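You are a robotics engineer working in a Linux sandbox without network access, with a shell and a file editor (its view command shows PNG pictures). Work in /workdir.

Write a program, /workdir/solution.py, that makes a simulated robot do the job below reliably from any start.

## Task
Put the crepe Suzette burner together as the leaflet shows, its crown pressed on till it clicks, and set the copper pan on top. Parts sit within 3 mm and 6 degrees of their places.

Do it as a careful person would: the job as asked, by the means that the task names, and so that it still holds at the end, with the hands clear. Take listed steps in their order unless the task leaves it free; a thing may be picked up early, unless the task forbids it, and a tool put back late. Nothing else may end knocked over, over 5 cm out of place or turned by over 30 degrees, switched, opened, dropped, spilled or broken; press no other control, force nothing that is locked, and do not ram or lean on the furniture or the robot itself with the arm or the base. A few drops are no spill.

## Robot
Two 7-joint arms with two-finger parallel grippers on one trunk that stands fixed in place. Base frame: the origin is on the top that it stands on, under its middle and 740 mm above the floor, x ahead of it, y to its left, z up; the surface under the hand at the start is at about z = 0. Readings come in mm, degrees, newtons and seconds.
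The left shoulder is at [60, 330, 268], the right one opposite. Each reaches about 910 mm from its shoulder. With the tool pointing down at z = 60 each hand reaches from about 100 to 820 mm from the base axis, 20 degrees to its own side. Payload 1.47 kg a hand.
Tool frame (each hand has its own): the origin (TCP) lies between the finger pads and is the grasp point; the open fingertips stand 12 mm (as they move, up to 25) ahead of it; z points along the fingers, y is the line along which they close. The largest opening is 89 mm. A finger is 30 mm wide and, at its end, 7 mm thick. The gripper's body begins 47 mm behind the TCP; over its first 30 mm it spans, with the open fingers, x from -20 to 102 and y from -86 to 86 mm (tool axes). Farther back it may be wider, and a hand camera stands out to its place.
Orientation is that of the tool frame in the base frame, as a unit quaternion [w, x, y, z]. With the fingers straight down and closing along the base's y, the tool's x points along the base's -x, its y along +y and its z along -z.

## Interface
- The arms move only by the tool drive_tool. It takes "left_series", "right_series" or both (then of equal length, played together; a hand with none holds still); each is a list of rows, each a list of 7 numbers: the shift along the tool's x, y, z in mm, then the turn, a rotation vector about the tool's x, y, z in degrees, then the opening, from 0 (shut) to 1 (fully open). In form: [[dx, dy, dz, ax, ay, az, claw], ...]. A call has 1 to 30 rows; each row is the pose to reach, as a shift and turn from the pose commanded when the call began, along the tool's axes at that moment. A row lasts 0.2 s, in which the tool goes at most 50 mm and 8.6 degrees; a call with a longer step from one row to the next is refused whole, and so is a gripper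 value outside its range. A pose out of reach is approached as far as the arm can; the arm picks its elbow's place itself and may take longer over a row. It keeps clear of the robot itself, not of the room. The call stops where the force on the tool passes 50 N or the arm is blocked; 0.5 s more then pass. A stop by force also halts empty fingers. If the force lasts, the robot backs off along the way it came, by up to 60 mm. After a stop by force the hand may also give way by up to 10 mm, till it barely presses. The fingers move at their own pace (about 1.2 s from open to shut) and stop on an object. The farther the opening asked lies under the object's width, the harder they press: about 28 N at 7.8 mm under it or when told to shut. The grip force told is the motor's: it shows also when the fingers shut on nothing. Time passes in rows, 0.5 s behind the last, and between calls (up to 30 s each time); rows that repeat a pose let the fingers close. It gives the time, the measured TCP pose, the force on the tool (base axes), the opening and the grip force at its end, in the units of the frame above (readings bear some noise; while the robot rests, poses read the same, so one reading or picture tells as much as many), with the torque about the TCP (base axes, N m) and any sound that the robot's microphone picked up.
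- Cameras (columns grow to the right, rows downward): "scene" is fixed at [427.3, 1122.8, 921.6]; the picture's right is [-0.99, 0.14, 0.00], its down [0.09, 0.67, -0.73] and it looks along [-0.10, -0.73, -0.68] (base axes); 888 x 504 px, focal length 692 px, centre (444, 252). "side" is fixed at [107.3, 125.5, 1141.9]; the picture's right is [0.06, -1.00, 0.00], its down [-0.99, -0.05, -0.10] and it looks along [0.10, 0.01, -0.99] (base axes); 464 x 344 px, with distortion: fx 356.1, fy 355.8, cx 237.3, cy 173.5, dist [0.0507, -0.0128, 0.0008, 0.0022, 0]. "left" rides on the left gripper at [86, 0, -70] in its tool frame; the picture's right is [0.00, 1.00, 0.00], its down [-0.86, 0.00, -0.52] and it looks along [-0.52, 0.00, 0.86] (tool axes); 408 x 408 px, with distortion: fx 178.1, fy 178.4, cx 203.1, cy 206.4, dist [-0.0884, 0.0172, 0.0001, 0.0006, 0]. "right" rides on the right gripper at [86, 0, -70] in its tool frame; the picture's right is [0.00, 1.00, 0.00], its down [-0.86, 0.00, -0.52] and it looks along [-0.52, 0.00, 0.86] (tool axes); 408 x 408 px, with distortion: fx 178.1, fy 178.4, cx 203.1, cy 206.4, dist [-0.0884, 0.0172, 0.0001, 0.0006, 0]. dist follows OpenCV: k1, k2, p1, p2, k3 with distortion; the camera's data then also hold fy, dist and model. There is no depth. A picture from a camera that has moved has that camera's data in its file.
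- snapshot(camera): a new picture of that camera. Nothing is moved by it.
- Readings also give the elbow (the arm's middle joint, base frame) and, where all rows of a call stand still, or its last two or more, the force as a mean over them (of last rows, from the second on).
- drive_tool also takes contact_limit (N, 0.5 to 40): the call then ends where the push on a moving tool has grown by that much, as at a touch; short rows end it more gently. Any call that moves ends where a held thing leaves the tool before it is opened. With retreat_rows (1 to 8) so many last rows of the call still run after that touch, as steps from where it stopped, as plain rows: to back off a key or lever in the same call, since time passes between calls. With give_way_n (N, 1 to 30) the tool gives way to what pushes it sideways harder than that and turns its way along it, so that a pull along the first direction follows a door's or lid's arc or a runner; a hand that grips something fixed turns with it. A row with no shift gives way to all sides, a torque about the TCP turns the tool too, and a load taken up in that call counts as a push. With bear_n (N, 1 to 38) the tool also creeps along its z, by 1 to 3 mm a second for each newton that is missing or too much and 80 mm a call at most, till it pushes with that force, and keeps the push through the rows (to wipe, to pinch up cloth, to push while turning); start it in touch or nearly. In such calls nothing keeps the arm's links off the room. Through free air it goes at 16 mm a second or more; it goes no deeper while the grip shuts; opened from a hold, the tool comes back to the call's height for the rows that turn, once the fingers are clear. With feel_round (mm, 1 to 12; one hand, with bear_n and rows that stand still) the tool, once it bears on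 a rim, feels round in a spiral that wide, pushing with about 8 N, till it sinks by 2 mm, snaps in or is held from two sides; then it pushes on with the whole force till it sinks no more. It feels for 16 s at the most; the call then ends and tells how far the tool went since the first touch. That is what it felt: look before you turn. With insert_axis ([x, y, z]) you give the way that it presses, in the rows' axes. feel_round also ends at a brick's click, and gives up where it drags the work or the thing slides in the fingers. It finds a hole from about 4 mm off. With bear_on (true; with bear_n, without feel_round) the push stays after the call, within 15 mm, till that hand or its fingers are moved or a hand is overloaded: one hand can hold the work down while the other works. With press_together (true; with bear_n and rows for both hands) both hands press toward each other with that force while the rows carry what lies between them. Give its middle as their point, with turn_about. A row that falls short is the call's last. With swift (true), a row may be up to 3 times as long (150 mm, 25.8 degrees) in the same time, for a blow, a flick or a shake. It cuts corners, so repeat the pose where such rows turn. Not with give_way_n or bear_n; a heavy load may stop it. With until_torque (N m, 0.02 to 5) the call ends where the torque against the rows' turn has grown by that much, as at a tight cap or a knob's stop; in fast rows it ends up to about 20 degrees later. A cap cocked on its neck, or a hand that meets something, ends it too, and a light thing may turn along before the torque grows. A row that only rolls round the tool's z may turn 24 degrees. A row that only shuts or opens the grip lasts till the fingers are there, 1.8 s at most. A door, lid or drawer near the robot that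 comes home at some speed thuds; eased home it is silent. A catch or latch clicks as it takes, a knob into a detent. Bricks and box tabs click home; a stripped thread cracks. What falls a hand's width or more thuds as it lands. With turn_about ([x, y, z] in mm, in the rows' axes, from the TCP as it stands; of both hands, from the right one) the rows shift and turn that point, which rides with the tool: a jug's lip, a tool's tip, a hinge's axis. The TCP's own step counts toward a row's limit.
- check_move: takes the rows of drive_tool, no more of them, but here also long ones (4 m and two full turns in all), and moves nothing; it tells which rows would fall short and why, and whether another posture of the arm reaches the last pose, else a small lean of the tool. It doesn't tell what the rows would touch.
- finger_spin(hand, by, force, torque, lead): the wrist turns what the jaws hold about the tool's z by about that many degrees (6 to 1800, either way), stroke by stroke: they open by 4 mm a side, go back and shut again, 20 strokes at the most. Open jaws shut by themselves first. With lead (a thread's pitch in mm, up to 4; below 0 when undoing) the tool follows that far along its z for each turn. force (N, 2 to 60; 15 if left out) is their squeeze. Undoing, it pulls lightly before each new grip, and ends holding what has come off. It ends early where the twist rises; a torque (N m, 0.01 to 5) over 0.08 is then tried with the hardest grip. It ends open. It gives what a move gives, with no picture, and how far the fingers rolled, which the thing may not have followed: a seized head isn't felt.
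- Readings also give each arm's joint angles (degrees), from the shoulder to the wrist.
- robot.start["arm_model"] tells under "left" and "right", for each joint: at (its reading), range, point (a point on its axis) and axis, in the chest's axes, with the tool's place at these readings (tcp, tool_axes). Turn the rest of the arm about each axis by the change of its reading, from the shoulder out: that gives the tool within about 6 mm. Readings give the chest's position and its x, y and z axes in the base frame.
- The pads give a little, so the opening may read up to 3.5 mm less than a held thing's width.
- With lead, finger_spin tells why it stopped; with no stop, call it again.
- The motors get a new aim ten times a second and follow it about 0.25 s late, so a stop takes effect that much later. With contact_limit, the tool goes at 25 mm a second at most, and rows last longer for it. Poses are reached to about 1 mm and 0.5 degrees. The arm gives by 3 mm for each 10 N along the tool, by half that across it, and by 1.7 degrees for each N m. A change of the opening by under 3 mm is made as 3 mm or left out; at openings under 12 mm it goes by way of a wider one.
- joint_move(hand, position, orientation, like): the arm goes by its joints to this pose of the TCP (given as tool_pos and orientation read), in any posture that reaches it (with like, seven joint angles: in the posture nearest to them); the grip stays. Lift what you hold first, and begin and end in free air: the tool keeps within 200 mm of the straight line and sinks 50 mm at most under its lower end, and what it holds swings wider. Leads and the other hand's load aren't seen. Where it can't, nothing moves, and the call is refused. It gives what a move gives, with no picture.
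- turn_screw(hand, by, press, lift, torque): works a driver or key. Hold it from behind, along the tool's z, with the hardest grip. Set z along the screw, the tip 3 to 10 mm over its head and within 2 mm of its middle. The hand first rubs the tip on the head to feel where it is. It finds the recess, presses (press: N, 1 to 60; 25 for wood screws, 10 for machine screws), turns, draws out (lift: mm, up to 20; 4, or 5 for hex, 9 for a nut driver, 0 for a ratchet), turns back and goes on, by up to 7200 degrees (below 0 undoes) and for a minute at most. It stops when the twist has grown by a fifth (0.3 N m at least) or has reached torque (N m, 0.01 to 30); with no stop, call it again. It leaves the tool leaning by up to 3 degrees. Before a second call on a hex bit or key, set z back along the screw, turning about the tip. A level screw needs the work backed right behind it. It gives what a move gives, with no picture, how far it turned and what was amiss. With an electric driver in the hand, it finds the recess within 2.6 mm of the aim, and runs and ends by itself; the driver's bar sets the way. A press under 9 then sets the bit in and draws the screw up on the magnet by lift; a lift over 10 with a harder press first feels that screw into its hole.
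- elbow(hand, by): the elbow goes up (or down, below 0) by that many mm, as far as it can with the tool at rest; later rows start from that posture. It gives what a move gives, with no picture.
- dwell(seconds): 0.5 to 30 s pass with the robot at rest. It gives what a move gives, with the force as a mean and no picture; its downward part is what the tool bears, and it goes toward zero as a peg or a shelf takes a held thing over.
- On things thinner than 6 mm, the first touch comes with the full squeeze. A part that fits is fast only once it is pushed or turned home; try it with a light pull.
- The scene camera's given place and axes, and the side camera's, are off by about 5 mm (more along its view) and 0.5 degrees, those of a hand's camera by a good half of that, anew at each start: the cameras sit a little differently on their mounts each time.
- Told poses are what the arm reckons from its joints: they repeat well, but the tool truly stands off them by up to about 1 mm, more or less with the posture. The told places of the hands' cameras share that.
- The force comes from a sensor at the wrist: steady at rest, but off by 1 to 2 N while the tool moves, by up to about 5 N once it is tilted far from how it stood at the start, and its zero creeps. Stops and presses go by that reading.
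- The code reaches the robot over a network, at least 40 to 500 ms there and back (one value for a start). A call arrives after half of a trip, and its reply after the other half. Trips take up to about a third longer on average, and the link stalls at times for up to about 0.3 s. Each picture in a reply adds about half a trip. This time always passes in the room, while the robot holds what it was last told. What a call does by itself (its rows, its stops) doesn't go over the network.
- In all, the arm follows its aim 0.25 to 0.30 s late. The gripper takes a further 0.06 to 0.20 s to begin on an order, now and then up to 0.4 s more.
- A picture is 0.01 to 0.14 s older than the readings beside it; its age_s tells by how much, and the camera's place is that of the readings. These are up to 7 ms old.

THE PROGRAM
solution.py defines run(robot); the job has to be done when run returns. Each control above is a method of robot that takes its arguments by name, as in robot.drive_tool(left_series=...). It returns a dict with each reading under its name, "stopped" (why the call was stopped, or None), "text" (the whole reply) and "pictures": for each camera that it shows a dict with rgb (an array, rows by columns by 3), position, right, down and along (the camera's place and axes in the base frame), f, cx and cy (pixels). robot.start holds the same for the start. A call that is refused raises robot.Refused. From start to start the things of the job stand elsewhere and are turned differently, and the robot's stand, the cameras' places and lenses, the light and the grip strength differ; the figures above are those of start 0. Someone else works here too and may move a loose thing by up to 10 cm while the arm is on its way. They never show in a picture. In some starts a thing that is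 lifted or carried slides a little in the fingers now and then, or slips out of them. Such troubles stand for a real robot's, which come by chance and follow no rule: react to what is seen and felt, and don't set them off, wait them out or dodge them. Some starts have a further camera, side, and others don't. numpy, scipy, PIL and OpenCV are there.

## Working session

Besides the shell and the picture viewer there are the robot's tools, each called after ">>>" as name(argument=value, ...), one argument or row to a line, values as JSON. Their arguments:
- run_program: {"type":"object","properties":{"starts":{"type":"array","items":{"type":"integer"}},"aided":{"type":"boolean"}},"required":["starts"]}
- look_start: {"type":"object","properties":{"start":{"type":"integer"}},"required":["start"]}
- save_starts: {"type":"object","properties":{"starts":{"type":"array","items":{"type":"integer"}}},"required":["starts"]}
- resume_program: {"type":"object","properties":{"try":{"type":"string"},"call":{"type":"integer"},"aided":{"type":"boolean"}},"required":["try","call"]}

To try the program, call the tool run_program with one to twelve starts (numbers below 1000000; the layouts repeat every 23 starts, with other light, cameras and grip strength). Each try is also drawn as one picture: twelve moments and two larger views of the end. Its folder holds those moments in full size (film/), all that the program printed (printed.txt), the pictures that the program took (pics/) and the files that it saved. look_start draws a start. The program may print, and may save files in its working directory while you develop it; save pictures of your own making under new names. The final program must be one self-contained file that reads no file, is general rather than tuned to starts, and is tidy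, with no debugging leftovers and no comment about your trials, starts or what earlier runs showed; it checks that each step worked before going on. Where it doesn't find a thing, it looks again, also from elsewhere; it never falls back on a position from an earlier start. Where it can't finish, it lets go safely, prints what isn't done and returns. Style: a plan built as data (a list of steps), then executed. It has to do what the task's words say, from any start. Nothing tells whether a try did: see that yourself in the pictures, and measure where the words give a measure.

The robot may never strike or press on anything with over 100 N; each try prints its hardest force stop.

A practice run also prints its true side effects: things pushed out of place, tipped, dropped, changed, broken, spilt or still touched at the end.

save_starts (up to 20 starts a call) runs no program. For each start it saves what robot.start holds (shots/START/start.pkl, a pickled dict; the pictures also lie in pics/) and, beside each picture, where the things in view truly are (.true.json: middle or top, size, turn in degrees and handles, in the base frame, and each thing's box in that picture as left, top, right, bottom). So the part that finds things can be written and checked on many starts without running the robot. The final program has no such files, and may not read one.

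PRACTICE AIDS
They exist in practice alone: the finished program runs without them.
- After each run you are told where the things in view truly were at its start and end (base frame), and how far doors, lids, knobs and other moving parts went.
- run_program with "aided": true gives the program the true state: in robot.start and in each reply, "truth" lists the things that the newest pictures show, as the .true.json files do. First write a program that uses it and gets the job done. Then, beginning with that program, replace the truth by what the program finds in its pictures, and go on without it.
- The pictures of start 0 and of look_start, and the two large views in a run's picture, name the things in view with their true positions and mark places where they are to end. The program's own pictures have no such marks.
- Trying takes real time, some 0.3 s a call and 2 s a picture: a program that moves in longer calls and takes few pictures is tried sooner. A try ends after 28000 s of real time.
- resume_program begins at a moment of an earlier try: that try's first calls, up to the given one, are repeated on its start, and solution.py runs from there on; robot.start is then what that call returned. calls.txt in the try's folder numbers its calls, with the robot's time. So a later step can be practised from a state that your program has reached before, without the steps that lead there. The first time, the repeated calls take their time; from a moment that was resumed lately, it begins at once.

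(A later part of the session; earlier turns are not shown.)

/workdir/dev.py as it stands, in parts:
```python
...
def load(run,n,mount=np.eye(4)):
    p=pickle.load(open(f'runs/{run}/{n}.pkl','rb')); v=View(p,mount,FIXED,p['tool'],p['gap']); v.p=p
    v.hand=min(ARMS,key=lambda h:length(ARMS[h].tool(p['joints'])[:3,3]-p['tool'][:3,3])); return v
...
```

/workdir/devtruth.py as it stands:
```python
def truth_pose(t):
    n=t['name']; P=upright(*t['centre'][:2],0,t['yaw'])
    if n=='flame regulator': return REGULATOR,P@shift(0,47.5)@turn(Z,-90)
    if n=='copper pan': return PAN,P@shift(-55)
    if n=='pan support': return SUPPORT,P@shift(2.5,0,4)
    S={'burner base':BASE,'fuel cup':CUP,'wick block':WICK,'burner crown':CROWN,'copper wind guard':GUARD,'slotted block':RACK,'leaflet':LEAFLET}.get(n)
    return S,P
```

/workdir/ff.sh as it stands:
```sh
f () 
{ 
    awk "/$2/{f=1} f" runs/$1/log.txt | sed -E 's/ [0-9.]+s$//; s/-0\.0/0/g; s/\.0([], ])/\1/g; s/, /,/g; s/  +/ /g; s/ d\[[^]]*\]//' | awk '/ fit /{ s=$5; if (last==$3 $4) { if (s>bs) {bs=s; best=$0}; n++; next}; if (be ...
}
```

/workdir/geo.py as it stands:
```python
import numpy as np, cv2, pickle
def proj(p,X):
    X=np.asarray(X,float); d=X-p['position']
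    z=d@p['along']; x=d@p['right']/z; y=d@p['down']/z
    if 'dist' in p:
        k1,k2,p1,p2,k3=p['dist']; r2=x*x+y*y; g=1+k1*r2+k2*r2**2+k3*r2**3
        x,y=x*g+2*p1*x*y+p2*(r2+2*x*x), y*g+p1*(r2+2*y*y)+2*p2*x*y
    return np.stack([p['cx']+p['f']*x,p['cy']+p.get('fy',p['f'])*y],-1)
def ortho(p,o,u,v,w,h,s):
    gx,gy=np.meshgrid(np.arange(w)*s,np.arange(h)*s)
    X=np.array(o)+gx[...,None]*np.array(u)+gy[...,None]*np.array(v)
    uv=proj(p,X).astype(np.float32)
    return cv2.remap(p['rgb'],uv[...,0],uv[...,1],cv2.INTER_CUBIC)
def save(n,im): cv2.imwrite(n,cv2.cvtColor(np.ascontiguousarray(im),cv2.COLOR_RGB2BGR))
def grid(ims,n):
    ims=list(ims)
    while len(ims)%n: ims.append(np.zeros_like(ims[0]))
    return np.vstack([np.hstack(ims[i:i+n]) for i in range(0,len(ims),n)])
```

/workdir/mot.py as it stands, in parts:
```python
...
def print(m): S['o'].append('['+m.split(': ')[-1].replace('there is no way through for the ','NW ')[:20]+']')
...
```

```bash
cd /workdir; cat dev.py; cat tb.py; cat drop.py
```

```text
import pickle,time,sys,glob,os
exec(''.join(open(f).read() for f in sorted(glob.glob('src/[a-e]_*.py'))+['devtruth.py']))
from show_truth import truth
from geo import save,grid
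from meas import pack
np.set_printoptions(suppress=True,linewidth=200,precision=2)
ST0=pickle.load(open('shots/0/start.pkl','rb')); ARMS={h:Arm(h,ST0) for h in('left','right')}
FIXED=np.vstack([b.balls() for b in POLE+ARMS['left'].column+ARMS['right'].column])
def start_view(st,cam):
    B=[FIXED]
    for h,a in ARMS.items():
        c,r=a.balls(st[h+'_joint angles'],gripper_balls(89)); b=np.c_[c,r]; B.append(b[:10] if h==cam else b)
    return View(st['pictures'][cam],np.eye(4),np.vstack(B),ARMS[cam].tool(st[cam+'_joint angles']) if cam in ARMS else None)
def load(run,n,mount=np.eye(4)):
    p=pickle.load(open(f'runs/{run}/{n}.pkl','rb')); v=View(p,mount,FIXED,p['tool'],p['gap']); v.p=p
    v.hand=min(ARMS,key=lambda h:length(ARMS[h].tool(p['joints'])[:3,3]-p['tool'][:3,3])); return v
def draw(v,items,zoom=2,crop=True,label=''):
    im=cv2.resize((255*np.clip(v.rgb/215.,0,1)**.75).astype(np.uint8),None,fx=zoom,fy=zoom,interpolation=cv2.INTER_CUBIC); U=[]
    for shape,pose,screens in items:
        E=v.visible(shape,pose,screens)
        if len(E)<2: continue
        uv,st=v.project(inverse(v.pose)@pose,E); n=st[:,::-1]*(1,-1)/length(st)[:,None]; o,d=v.seek(uv,n,1.25); U.append(uv)
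        for q,ok in zip(uv,(d>0)&(abs(o)<.6)): cv2.circle(im,np.int32(((q+.5)*zoom-.5)*16),9,(0,255,0) if ok else (255,0,0),-1,cv2.LINE_AA,4)
    if crop and U:
        U=np.vstack(U); lo=np.maximum((U.min(0)-12)*zoom,0).astype(int); hi=((U.max(0)+12)*zoom).astype(int); im=np.ascontiguousarray(im[lo[1]:hi[1],lo[0]:hi[0]])
    cv2.putText(im,label,(2,12),0,.45,(255,0,255),1); return im
def err(shape,P,T):
    d=to_twist(inverse(T)@P)
    if shape.period==0: d=np.r_[P[:3,3]-T[:3,3],lean_of(P),0,0]
    else: d[5]=wrap(d[5],shape.period)
    return d.round(1)
exec(''.join(open(f).read() for f in sorted(glob.glob('src/[f-i]_*.py'))))
SH={s.name:s for s in (BASE,CUP,WICK,CROWN,REGULATOR,GUARD,SUPPORT,RACK,PAN,LEAFLET)}
class Fake:
    start=ST0
def replay(run,n):
    p=pickle.load(open(f'runs/{run}/v{n}.pkl','rb')); c=Cell(Fake)
    for h,(q,g) in zip(c.hands,p['arms']):
        h.joints,h.gap,h.reading=q,g,h.arm.tool(q)
        if h.name==p['camera']: h.reading=p["tool"]; h.mount=p['mount']
    for name,P,b in p['things']: c.things.append(Thing(SH[name],P))
    for t,(name,P,b) in zip(c.things,p['things']):
        if b=='hand': h=min(c.hands,key=lambda h:length((h.pose-P)[:3,3])); h.load=t; t.ride_on(h)
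        elif b: t.ride_on(c.thing(SH[b]))
    v=c.view(p['camera'],p); v.p=p; return c,v
def true_of(v,shape,near=None):
    T=[(P,t) for t in v.p['truth'] for S,P in [truth_pose(t)] if S is shape]
    return T[0][0] if near is None else min(T,key=lambda k:length((k[0]-near)[:2,3]))[0]
exec(open('dev.py').read())
def test(run,ns,shape,offs=((0,0),),was=None):
    R=[replay(run,n) for n in ns]; c=R[-1][0]; views=[v for _,v in R]
    T=[t for t in views[-1].p['truth'] if truth_pose(t)[0] is shape]
    th=min([t for t in c.things if t.shape is shape],key=lambda t:length(t.pose[:2,3]-(was if was is not None else T[0]['centre'][:2]))); th.ride_on(None)
    print(run,ns,[(t['centre'],t['yaw'],t['tilt']) for t in T])
    place=np.array(was if was is not None else th.pose[:2,3],float); chart=Chart(views,place-330,place+330); t=time.time(); rel=chart.relief(c.neighbours(th)); print('relief %.1fs'%(time.time()-t))
    best=None
    for o in offs:
        t=time.time(); G=list(chart.tumbled(shape,rel,place+o,6)); t1=time.time()-t
        F=[c.confirm(th,views,TUMBLED,g) for g in G]
        print(o,'%.0fs %.0fs'%(t1,time.time()-t-t1),*[f"| s{f.score:.2f} e{f.extent:.0f} {f.pose[:3,3].round().astype(int)} t{lean_of(g):.0f}>{lean_of(f.pose):.0f}" for f,g in zip(F,G)][:6 if not any(o) else 0],'max %.2f'%max(F).score)
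        best=max(F+([best] if best else []))
    return c,views,th,best
if __name__=='__main__':
    O=((0,0),(100,0),(0,100),(-100,0),(0,-100))
    test('025_start17',(22,23),CUP,O,(305,206))
    test('025_start4',(76,77,78),REGULATOR,O,(237,-324))
# practice only: let parts fall at random points of the carry, to exercise the recovery
_D=dict(at=None,done=set(),rng=None)
_lowp=Arm.low_path
def _lp(self,guide,balls,room):
    path=_lowp(self,guide,balls,room); _D['at']=None
    c=_S['cell']; h=[k for k in c.hands if k.arm is self][0]; b=c.thing(BASE).pose[:2,3]
    if _D['rng'] is None: _D['rng']=np.random.default_rng(int(abs(c.robot.start['left_tool_pos'][0]*1000+c.robot.start['pictures']['scene']['position'][0]*77)))
    if not path or id(h.load) in _D['done'] or min(length(b-k) for k in SKIP)<45: return path
    _D['done'].add(id(h.load))
    if _D['rng'].random()>CHANCE.get(h.load.shape,0): return path
    Q=[(i,q) for i,(a,e) in enumerate(zip(path,path[1:])) for q in np.linspace(a,e,12)[1:]]
    P=np.array([(self.tool(q)@h.load.local)[:2,3] for _,q in Q]); want=_D['rng'].uniform(*NEAR)
    i,q=Q[abs(length(P-b)-want).argmin()]; _D['at']=q
    return path[:i+1]+[q]+path[i+1:]
Arm.low_path=_lp
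_sw=Hand.swing
def _s(self,goal):
    _sw(self,goal)
    if goal is _D['at']:
        _D['at']=None; log('DROP',self.load.shape.name,self.load.pose[:3,3]-np.r_[_S['cell'].thing(BASE).pose[:2,3],0])
        self.grip(min(self.gap+16,89)); self.grip(0)
        if self.load: thing,self.load=self.load,None; thing.ride_on(None); raise Lost(thing)
Hand.swing=_s
_ci=Cell.__init__
def _i(self,r): _ci(self,r); _S['cell']=self
Cell.__init__=_i
SKIP=[(237,-324),(425,213),(403,-289)]
CHANCE={CUP:.6,WICK:.6,CROWN:.6,REGULATOR:.6,GUARD:.6,SUPPORT:.3,PAN:.4}; NEAR=(60,190)
```

```bash
cd /workdir; . ./ff.sh; f 026_start27 'make room' | head -70 | cut -c1-170; ls runs/026_start27 | grep -v pkl
```

```text
219 ===== make room for the handles
219 --- choice left cost 11.5 grasp 0 tilt 0.0
221 drive l [238,-324.6,161] F [0,0,0] gap 26.4 
223 drive l [238,-324.6,160.5] F [0,0,0] gap 80.4 
224 joint l [236.7,-325.3,156.2] F [0,0,0] gap 80.4 q [75,48,0,58,0,74,39] dq 0.7 
224 fit base v[47] s0.83 e837 err[-0.5 -0.6 z0.7/0 y-0.2 t0.1/0] x1
224 fit guard v[47] s0.86 e233 err[1.3 -2.2 z0.0/0 y-0.4 t0.0/0] x1
224 fit regulator v[47] s0.88 e111 err[1.5 0.9 z-0.1/0 y-1 t0.0/0] x1
228 drive l [235.5,-323.9,91.4] F [0,0,0] gap 80.4 
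228 fit base v[48] s0.78 e848 err[-0.5 -1.2 z0.9/0 y-0.2 t0.1/0] x1
228 fit base v[47,48] s0.80 e1684 err[-0.5 -1 z1.0/0 y-0.2 t0.1/0] x1
232 drive l [236.4,-324.5,46.8] F [0,0,0] gap 80.4 
234 drive l [236.5,-324.9,47.1] F [-2,0,0] gap 61.2 
238 drive l [256,-325.7,46.6] F [-10,-1,0] gap 60.8 
242 drive l [255.1,-325.9,46.4] F [0,0,0] gap 79.6 
244 drive l [263.1,-324.4,156.7] F [0,0,0] gap 79.6 
244 fit base v[49] s0.79 e811 err[-0.6 -0.9 z0.7/0 y-0.2 t0.1/0] x1
244 --- choice left cost 4.27 grasp 0 tilt 0.0
246 drive l [263.2,-324.4,156.5] F [0,0,0] gap 79.6 
247 joint l [253.5,-323.8,156.4] F [0,0,0] gap 79.6 q [74,48,0,58,0,74,40] dq 0.78 
247 fit base v[50] s0.79 e823 err[-0.5 -1.2 z0.6/0 y-0.2 t0.0/0] x1
247 fit guard v[50] s0.90 e316 err[1.2 -2.4 z0.0/0 y-0.2 t0.1/0] x1
247 fit regulator v[50] s0.82 e90 err[1.3 0.7 z-0.2/0 y-1 t0.0/0] x1
251 drive l [253.4,-323.3,91.4] F [0,0,0] gap 79.6 
251 fit base v[51] s0.76 e856 err[-0.5 -1.3 z0.8/0 y-0.2 t0.1/0] x1
251 fit base v[50,51] s0.78 e1680 err[-0.5 -1.3 z0.9/0 y-0.2 t0.0/0] x1
255 drive l [253.1,-322.8,46] F [0,0,0] gap 79.6 
257 drive l [253,-323.7,46.5] F [-2,-2,0] gap 61.2 
259 drive l [253.5,-323.9,46.3] F [-14,3,2] gap 61.2 
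262 drive l [253.7,-324,46.3] F [0,0,0] gap 80 
264 drive l [264,-322.9,157.1] F [0,0,0] gap 80 
264 fit base v[52] s0.80 e831 err[-0.2 -0.9 z0.7/0 y-0.2 t0.1/0] x1
264 ===== lay the regulator on the crown
264 --- choice right cost 8.11 grasp 3 tilt 30.0
275 joint l [430.8,-150.4,170.8] F [0,0,0] gap 80 q [58,25,-3,96,-11,54,55] dq 1.12 
278 joint l [199.7,154,421.8] F [0,0,0] gap 80 q [59,-10,9,102,-17,135,-38] dq 2.66 
281 joint l [202.5,534.2,342.5] F [0,0,0] gap 80 q [-56,-45,0,135,0,90,0] dq 1 
284 joint r [210.3,-323.4,214.8] F [0,1,-1] gap 88.7 q [2,-55,-1,159,0,91,2] dq 0.34 
284 fit base v[53] s0.81 e862 err[0.4 0.2 z-0.9/0 y-0.1 t0.2/0] x1
289 joint r [274.5,-306.5,135] F [0,1,-1] gap 88.7 q [4,-34,9,162,-2,66,152] dq 1.84 
289 fit base v[54] s0.80 e805 err[0.5 -2 z-0.4/0 y-0.3 t0.4/0] x1
296 joint r [267.4,-347.4,135.2] F [0,-1,0] gap 88.7 q [-8,-40,-8,166,6,65,-136] dq 0.86 
296 fit base v[55] s0.81 e826 err[-1.2 -0.1 z-0.2/0 y0.1 t0.2/0] x1
300 joint r [231.9,-361.2,214.8] F [0,1,-1] gap 88.7 q [3,-58,2,161,-10,86,-54] dq 0.91 
300 fit base v[56] s0.78 e852 err[0.1 0.2 z-1.1/0 y-0.2 t0.4/0] x1
304 joint r [240.2,-300.5,134.8] F [0,-1,0] gap 88.7 q [-6,-51,1,172,14,69,48] dq 0.41 
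304 fit base v[57] s0.77 e833 err[0.5 -0.2 z-0.6/0 y-0.4 t0.3/0] x1
304 mount [-0.48,1.02,-0.84,02,0.51,-0.44] score 0.75 err[0.2 -0.2 z0.7/0 y0.5 t0.2/0]
307 drive r [240,-300.5,134.6] F [0,-1,0] gap 35.9 
309 joint r [132.7,-93.9,142.5] F [0,1,-2] gap 35.9 q [58,-25,-6,157,24,67,44] dq 1.5 
309 fit regulator v[58] s0.90 e185 err[0.7 -0.5 z-0.3/0 y0 t0.1/0] x1
309 fit base v[58] s0.00 e0 err[0.2 -0.2 z0.0/0 y0.5 t0.0/0] x1
309 fit guard v[58] s0.00 e0 err[2.3 -0.2 z0.0/0 y3.8 t0.0/0] x1
309 fit block v[58] s0.00 e0 err[0 0.4 z0.0/0 y-0.1 t0.0/0] x1
313 drive r [130.7,-97,76.1] F [0,1,-1] gap 35.9 
313 fit regulator v[59] s0.77 e214 err[0.6 -0.7 z0.4/0 y-0.1 t0.0/0] x1
313 fit regulator v[58,59] s0.77 e400 err[0.8 -0.5 z0.4/0 y0 t0.0/0] x1
317 drive r [129.9,-95.9,32.2] F [0,0,-1] gap 35.9 
318 drive r [129.9,-96.1,32.2] F [0,1,-2] gap 16 
318 fit regulator v[60] s0.60 e164 err[1.1 -0.3 z1.0/0 y-0.1 t0.2/0] x6
318 held z 0.98 off [0.3,-0.3,-1,-0.2,0,0.3]
321 drive r [130.3,-96.3,59.5] F [0,0,-2] gap 16 
321 fit regulator v[61] s0.62 e193 err[0.6 0 z28.6/27 y-0.1 t0.2/0] x6
321 held z 28.59 off [0.3,-0.3,-1,-0.2,0,0.3]
324 joint r [129.1,-151.8,48.9] F [0,1,-2] gap 16 q [52,-14,-3,166,23,54,22] dq 0.34 
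326 joint r [192,-233.2,79.5] F [0,1,-2] gap 16 q [30,-20,-4,164,7,65,10] dq 1.14 
327 joint r [168.5,-314.8,154.3] F [0,1,-2] gap 16 q [12,-44,-4,165,-2,89,2] dq 0.56 
327 REFUSED joint_move right [9,-48,-9,168,-2,90,8] it found no way there; nothing moved
330 joint r [170,-315.2,155.2] F [0,1,-2] gap 16 q [12,-44,-4,165,-2,89,1] dq 0.37 
331 joint r [165.6,-243.7,79.1] F [0,1,-2] gap 16 q [22,-27,4,169,11,67,9] dq 1.88 
calls.txt
film
film.png
log.txt
pics
printed.txt
solution.py
```

View /workdir/runs/026_start27/film.png

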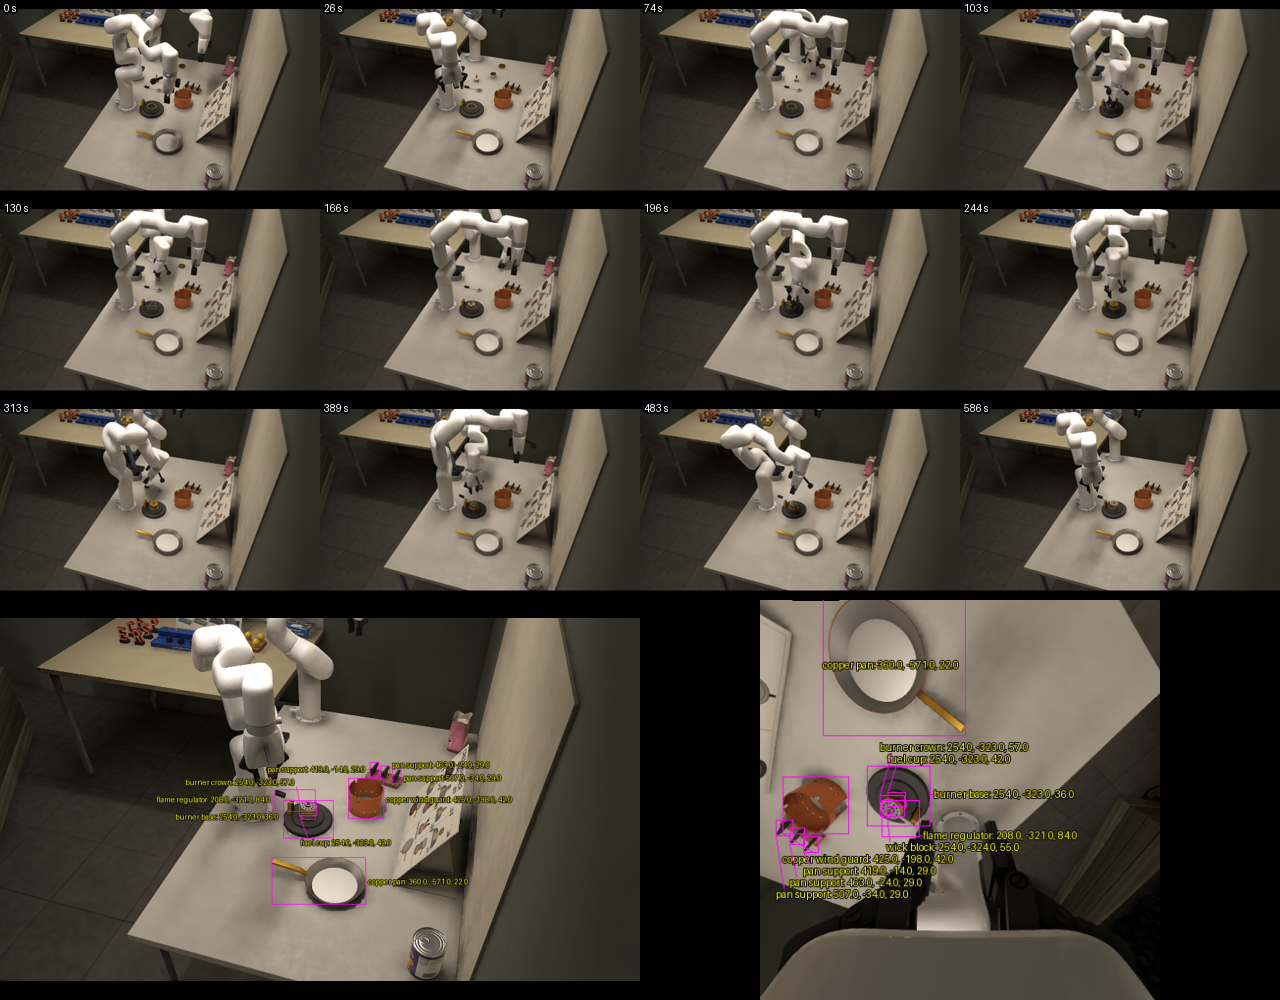

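```bash
cd /workdir; cp -r src src_026; cat ed.py; grep -n "column\|HANDLE_ROOM\|handle_room" src/*.py | cut -c1-170; cat mot.py
```

```text
def sub(f,*pairs):
    p='/workdir/'+f if '.' in f else [k for k in __import__('glob').glob('/workdir/src/*.py') if k.split('/')[-1].startswith(f+'_')][0]
    s=open(p).read()
    for a,b in zip(pairs[::2],pairs[1::2]):
        if isinstance(a,tuple):
            i=s.index(a[0]); j=s.index(a[1],i) if a[1] else len(s); s=s[:i]+b+s[j:]
        else:
            assert s.count(a)==1,(s.count(a),a); s=s.replace(a,b)
    open(p,'w').write(s)
src/b_arm.py:160:        self.column = [Block(foot, 20, radius=64), Block(foot, 325, radius=52),
src/b_arm.py:192:        own = np.min([own.min(-1)] + [block.distance(lower) for block in self.column], 0)
src/c_parts.py:325:    columns = [moved(sheet, line((x, 92, 0), (x, 265, 0), 4)) for x in (-210, -100, 0, 100, 210)]
src/c_parts.py:330:        "leaflet", np.vstack(rules + columns), solid,
src/d_vision.py:318:            columns, rows = np.round(samples[:, :2] / self.cell).astype(int).T
src/d_vision.py:320:            np.add.at(stencil, (rows, columns), values * weight / len(samples))
src/g_cell.py:47:        blocks = POLE + other.column + [other.shoulder_room, FENCE]
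src/g_cell.py:56:        blocks = self.room(self.hands[0], part) + self.hands[0].arm.column
src/g_cell.py:65:    def handle_room(self, shape, pose):
src/g_cell.py:68:        blocks = POLE + [block for hand in self.hands for block in hand.arm.column]
src/g_cell.py:179:        balls = [block.balls() for block in POLE + self.hands[0].arm.column + self.hands[1].arm.column]
src/g_cell.py:182:            covering = np.column_stack(hand.arm.balls(hand.joints, gripper_balls(hand.gap)))
src/g_cell.py:249:        for block in POLE[:1] + [hand.arm.column[0] for hand in self.hands] + [
src/i_plan.py:10:HANDLE_ROOM = 25.0
src/i_plan.py:189:        as_shown = [poses[:1]] if cell.handle_room(PAN, poses[0]) > HANDLE_ROOM - 5 else []
src/i_plan.py:190:        return as_shown + [[pose for pose in poses if cell.handle_room(PAN, pose) > 45]]
src/i_plan.py:212:        blocks = POLE + [block for hand in cell.hands for block in hand.arm.column]
src/i_plan.py:219:                    + 500 * (cell.handle_room(REGULATOR, pose @ REGULATOR_SEAT) < HANDLE_ROOM)
src/i_plan.py:220:                    + 130 * (cell.handle_room(PAN, pose @ PAN_SEAT) < HANDLE_ROOM))
exec(open('dev.py').read())
import builtins
S={}
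def glide(self,target,pace=20,**o):
    q=self.arm.nearest(target,self.joints)
    if q is not None: self.joints=q
    self.reading=target; self.gap=max(self.opening,S.get('w',0) if self.opening==0 else 0)
def swing(self,goal):
    if self.load:
        P=self.arm.tool(np.linspace(self.joints,goal,9))@self.load.local; d=length(np.diff(P[:,:3,3],axis=0)).sum()
        S['way']+=d; S['high']+=d*(P[:,Z,3]>60).mean(); S['lean']=max(S['lean'],max(map(lean_of,P))); S['xmin']=min(S['xmin'],P[:,X,3].min())
        if max(map(lean_of,P))>25 and '/' not in S['o'][-1]: S['o'][-1]+='/'
    S['n']+=1; self.joints=goal; self.reading=self.arm.tool(goal)
Hand.glide,Hand.swing=glide,swing
Cell.look=lambda s,c:1; Cell.measure=Cell.check_around=lambda *a:None; Hold.look=lambda s:1
Cell.match=lambda s,t,v,sp,pose=None:Fit(t.pose if pose is None else pose,.8 if pose is None or np.allclose(pose,t.pose) else .4,200)
mounting=lambda sh,v,p,sc:(np.eye(4),p[0],.8)
_seize=Hold.seize
def seize(s): S['w']=s.grasp.width; S['o'].append(f'{s.part.shape.name.split()[-1][:1]}{s.hand.name[0].upper()}{s.cost:.0f}'); _seize(s)
Hold.seize=seize
_slide=Hold.slide
def slide(s,o): S['o'].append(f'slide{o[:2].round()}'); _slide(s,o)
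Hold.slide=slide
_press=PressCrown.press
def press(s,c,k):
    try: _press(s,c,k)
    except Trouble as t:
        if 'clicked' not in str(t): raise
PressCrown.press=press
_route=Arm.path
def route(s,*a):
    t=time.time(); r=_route(s,*a); S['t']=max(S['t'],time.time()-t)
    if r is None: S['fail']+=1; pickle.dump((s.side,np.array(a[:2]),a[2],[vars(b) for b in a[3]]),open(f'/tmp/fail_{S["s"]}_{S["fail"]}.pkl','wb'))
    return r
Arm.path=route
def print(m): S['o'].append('['+m.split(': ')[-1].replace('there is no way through for the ','NW ')[:20]+']')
_low=Arm.low_path
def low(*a):
    r=_low(*a); S['o'][-1]+='' if r else '^'; return r
Arm.low_path=low
seed=int(sys.argv[2]) if len(sys.argv)>2 else 0
for s in (range(int(sys.argv[1]),23,2) if sys.argv[1] in '01' else map(int,sys.argv[1].strip(',').split(','))):
    Fake.start=pickle.load(open(f'shots/{s}/start.pkl','rb')); c=Cell(Fake); t0=time.time(); R=np.random.default_rng(seed)
    S.update(s=s,o=[],way=0,high=0,lean=0,xmin=999,n=0,t=0,fail=0)
    for t in truth(s):
        Sh,P=truth_pose(t)
        if Sh: c.things.append(Thing(Sh,P))
    if not any(t.shape is RACK for t in c.things): sp=[t for t in c.things if t.shape is SUPPORT]; c.things.append(Thing(RACK,np.mean([t.pose for t in sp],0)@shift(-2.5,0,-4)))
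    c.things=[t for t in c.things if t.shape is not SUPPORT]+[Thing(SUPPORT,c.thing(RACK).pose@k@shift(2.5),c.thing(RACK)) for k in SLOTS]
    if seed:
        for t in c.things:
            if not t.bearer: t.pose=t.pose@upright(*R.normal(0,4,2),0,R.normal(0,2))
    have={t.shape for t in c.things}
    for st in build_plan()[2:]:
        if getattr(st,'shape',CROWN) in have and not carry_out(st,c): S['o'].append('FAILED'); break
    builtins.print(s,*S['o'],f"| way{S['way']:.0f} high{S['high']/S['way']:.2f} lean{S['lean']:.0f} x{S['xmin']:.0f} n{S['n']} none{S['fail']} t{S['t']:.0f}/{time.time()-t0:.0f}",flush=True)
```

```bash
cd /workdir; ps aux | grep fp.py | head -3; python - <<'E'
import pickle
R=pickle.load(open('/tmp/fp0.pkl','rb'))+pickle.load(open('/tmp/fp1.pkl','rb'))
print(len(R))
for name in ('burner crown','wick block','flame regulator','fuel cup'):
    print(name)
    for run,n,row in R:
        if n!=name: continue
        T=[(i,r) for i,r in enumerate(row) if r[0]]; F=[r for r in row if not r[0]]
        print(' ',run,*[f'T#{i} l{r[1]:.2f} s{r[2]:.2f} e{r[3]:.0f}' for i,r in T[:1]] or ['MISSING'],'| F l%.2f s%.2f'%(max(r[1] for r in F),max(r[2] for r in F)), 'sum %.2f'%max(r[1]+r[2] for r in F))
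E
```

```text
agent    14372  0.0  0.0   4320  2640 ?        S    21:56   0:00 grep fp.py
92
burner crown
  020_start1 T#0 l0.75 s0.54 e468 | F l0.22 s0.27 sum 0.50
  020_start5 T#0 l0.81 s0.44 e295 | F l0.20 s0.28 sum 0.49
  022_start1 T#0 l0.76 s0.50 e469 | F l0.22 s0.27 sum 0.49
  022_start6 T#0 l0.62 s0.43 e403 | F l0.24 s0.36 sum 0.60
  023_start10 T#0 l0.86 s0.51 e299 | F l0.25 s0.22 sum 0.46
  023_start13 T#0 l0.65 s0.44 e266 | F l0.25 s0.21 sum 0.41
  025_start15 T#0 l0.81 s0.50 e315 | F l0.18 s0.23 sum 0.41
  025_start17 T#0 l0.83 s0.55 e369 | F l0.24 s0.27 sum 0.51
  025_start20 T#0 l0.78 s0.71 e325 | F l0.30 s0.44 sum 0.69
  025_start22 T#0 l0.63 s0.45 e297 | F l0.37 s0.24 sum 0.55
  026_start25 T#0 l0.71 s0.43 e351 | F l0.19 s0.24 sum 0.42
  020_start3 T#0 l0.81 s0.51 e342 | F l0.24 s0.23 sum 0.43
  020_start7 T#0 l0.71 s0.57 e312 | F l0.24 s0.31 sum 0.54
  022_start12 T#0 l0.81 s0.53 e297 | F l0.24 s0.28 sum 0.49
  022_start9 T#0 l0.78 s0.72 e374 | F l0.22 s0.24 sum 0.46
  023_start11 T#0 l0.65 s0.42 e282 | F l0.22 s0.38 sum 0.60
  023_start18 T#0 l0.77 s0.57 e384 | F l0.23 s0.32 sum 0.54
  025_start16 T#0 l0.67 s0.58 e337 | F l0.26 s0.29 sum 0.51
  025_start19 T#0 l0.66 s0.44 e246 | F l0.19 s0.26 sum 0.45
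  025_start21 T#0 l0.60 s0.38 e250 | F l0.22 s0.26 sum 0.48
  025_start4 T#0 l0.64 s0.55 e338 | F l0.29 s0.31 sum 0.52
  026_start27 T#0 l0.65 s0.49 e312 | F l0.35 s0.51 sum 0.83
  026_start30 T#0 l0.62 s0.41 e355 | F l0.26 s0.13 sum 0.39
wick block
  020_start1 T#0 l0.62 s0.58 e360 | F l0.49 s0.28 sum 0.68
  020_start5 T#0 l0.54 s0.30 e273 | F l0.34 s0.20 sum 0.48
  022_start1 T#0 l0.62 s0.58 e358 | F l0.49 s0.28 sum 0.66
  022_start6 T#0 l0.78 s0.63 e418 | F l0.42 s0.25 sum 0.58
  023_start10 T#0 l0.76 s0.39 e325 | F l0.39 s0.20 sum 0.59
  023_start13 T#0 l0.58 s0.36 e430 | F l0.49 s0.28 sum 0.78
  025_start15 T#0 l0.45 s0.37 e366 | F l0.31 s0.22 sum 0.46
  025_start17 T#0 l0.72 s0.43 e307 | F l0.38 s0.29 sum 0.67
  025_start20 T#0 l0.69 s0.40 e395 | F l0.35 s0.16 sum 0.49
  025_start22 T#0 l0.61 s0.33 e306 | F l0.29 s0.26 sum 0.56
  026_start25 T#0 l0.50 s0.37 e268 | F l0.48 s0.26 sum 0.74
  020_start3 T#0 l0.79 s0.58 e289 | F l0.37 s0.24 sum 0.59
  020_start7 T#0 l0.71 s0.49 e315 | F l0.36 s0.25 sum 0.61
  022_start12 T#0 l0.57 s0.29 e284 | F l0.37 s0.25 sum 0.58
  022_start9 T#0 l0.55 s0.57 e403 | F l0.55 s0.29 sum 0.84
  023_start11 T#0 l0.42 s0.32 e240 | F l0.34 s0.30 sum 0.63
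  023_start18 T#0 l0.76 s0.47 e389 | F l0.41 s0.30 sum 0.63
  025_start16 T#0 l0.70 s0.40 e246 | F l0.39 s0.25 sum 0.59
  025_start19 T#0 l0.60 s0.43 e314 | F l0.40 s0.21 sum 0.50
  025_start21 T#0 l0.52 s0.44 e295 | F l0.29 s0.25 sum 0.54
  025_start4 T#0 l0.64 s0.45 e358 | F l0.40 s0.14 sum 0.54
  026_start27 T#0 l0.71 s0.38 e325 | F l0.35 s0.29 sum 0.63
  026_start30 T#0 l0.47 s0.36 e287 | F l0.45 s0.19 sum 0.64
flame regulator
  020_start1 T#0 l0.69 s0.31 e1489 | F l0.55 s0.15 sum 0.69
  020_start5 T#0 l0.76 s0.40 e1285 | F l0.48 s0.19 sum 0.68
  022_start1 T#0 l0.69 s0.37 e1495 | F l0.55 s0.15 sum 0.71
  022_start6 T#4 l0.54 s0.47 e1285 | F l0.60 s0.12 sum 0.68
  023_start10 T#0 l0.76 s0.40 e927 | F l0.50 s0.17 sum 0.68
  023_start13 T#0 l0.72 s0.35 e1356 | F l0.54 s0.17 sum 0.70
  025_start15 T#0 l0.66 s0.44 e1297 | F l0.56 s0.10 sum 0.66
  025_start17 T#0 l0.73 s0.42 e1055 | F l0.56 s0.36 sum 0.88
  025_start20 T#0 l0.69 s0.39 e1613 | F l0.49 s0.19 sum 0.68
  025_start22 T#0 l0.63 s0.44 e1564 | F l0.45 s0.12 sum 0.58
  026_start25 T#0 l0.67 s0.32 e912 | F l0.57 s0.15 sum 0.71
  020_start3 T#0 l0.71 s0.44 e854 | F l0.55 s0.17 sum 0.68
  020_start7 T#0 l0.58 s0.28 e875 | F l0.50 s0.11 sum 0.61
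  022_start12 T#0 l0.64 s0.30 e806 | F l0.50 s0.13 sum 0.61
  022_start9 T#0 l0.65 s0.50 e1498 | F l0.59 s0.18 sum 0.76
  023_start11 T#0 l0.58 s0.42 e1053 | F l0.48 s0.21 sum 0.70
  023_start18 T#0 l0.69 s0.45 e1292 | F l0.54 s0.17 sum 0.70
  025_start16 T#0 l0.57 s0.33 e887 | F l0.52 s0.22 sum 0.71
  025_start19 T#0 l0.61 s0.43 e1394 | F l0.52 s0.14 sum 0.65
  025_start21 T#0 l0.61 s0.38 e1039 | F l0.43 s0.14 sum 0.57
  025_start4 T#0 l0.65 s0.45 e1217 | F l0.49 s0.13 sum 0.61
  026_start27 T#0 l0.66 s0.38 e1141 | F l0.58 s0.16 sum 0.74
  026_start30 T#0 l0.48 s0.29 e836 | F l0.47 s0.13 sum 0.59
fuel cup
  020_start1 T#0 l0.60 s0.46 e584 | F l0.32 s0.34 sum 0.62
  020_start5 T#0 l0.66 s0.34 e444 | F l0.24 s0.29 sum 0.53
  022_start1 T#0 l0.61 s0.49 e585 | F l0.33 s0.34 sum 0.62
  022_start6 T#0 l0.60 s0.53 e532 | F l0.21 s0.18 sum 0.38
  023_start10 T#0 l0.54 s0.40 e530 | F l0.27 s0.21 sum 0.48
  023_start13 T#0 l0.51 s0.45 e604 | F l0.23 s0.22 sum 0.45
  025_start15 T#0 l0.63 s0.37 e596 | F l0.32 s0.20 sum 0.52
  025_start17 T#0 l0.50 s0.45 e509 | F l0.26 s0.22 sum 0.42
  025_start20 T#0 l0.64 s0.52 e378 | F l0.46 s0.33 sum 0.68
  025_start22 T#0 l0.48 s0.28 e401 | F l0.32 s0.41 sum 0.73
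  026_start25 T#0 l0.50 s0.34 e336 | F l0.27 s0.20 sum 0.46
  020_start3 T#0 l0.55 s0.46 e486 | F l0.27 s0.29 sum 0.54
  020_start7 T#0 l0.62 s0.41 e431 | F l0.31 s0.29 sum 0.60
  022_start12 T#0 l0.62 s0.40 e394 | F l0.26 s0.30 sum 0.51
  022_start9 T#0 l0.54 s0.37 e496 | F l0.33 s0.33 sum 0.61
  023_start11 T#0 l0.58 s0.55 e457 | F l0.25 s0.20 sum 0.45
  023_start18 T#0 l0.69 s0.57 e570 | F l0.25 s0.17 sum 0.43
  025_start16 T#0 l0.45 s0.32 e486 | F l0.28 s0.28 sum 0.57
  025_start19 T#0 l0.44 s0.46 e465 | F l0.26 s0.18 sum 0.43
  025_start21 T#0 l0.60 s0.40 e332 | F l0.23 s0.17 sum 0.37
  025_start4 T#0 l0.56 s0.48 e696 | F l0.39 s0.27 sum 0.66
  026_start27 T#0 l0.58 s0.45 e659 | F l0.57 s0.40 sum 0.95
  026_start30 T#0 l0.57 s0.22 e433 | F l0.25 s0.21 sum 0.46
```

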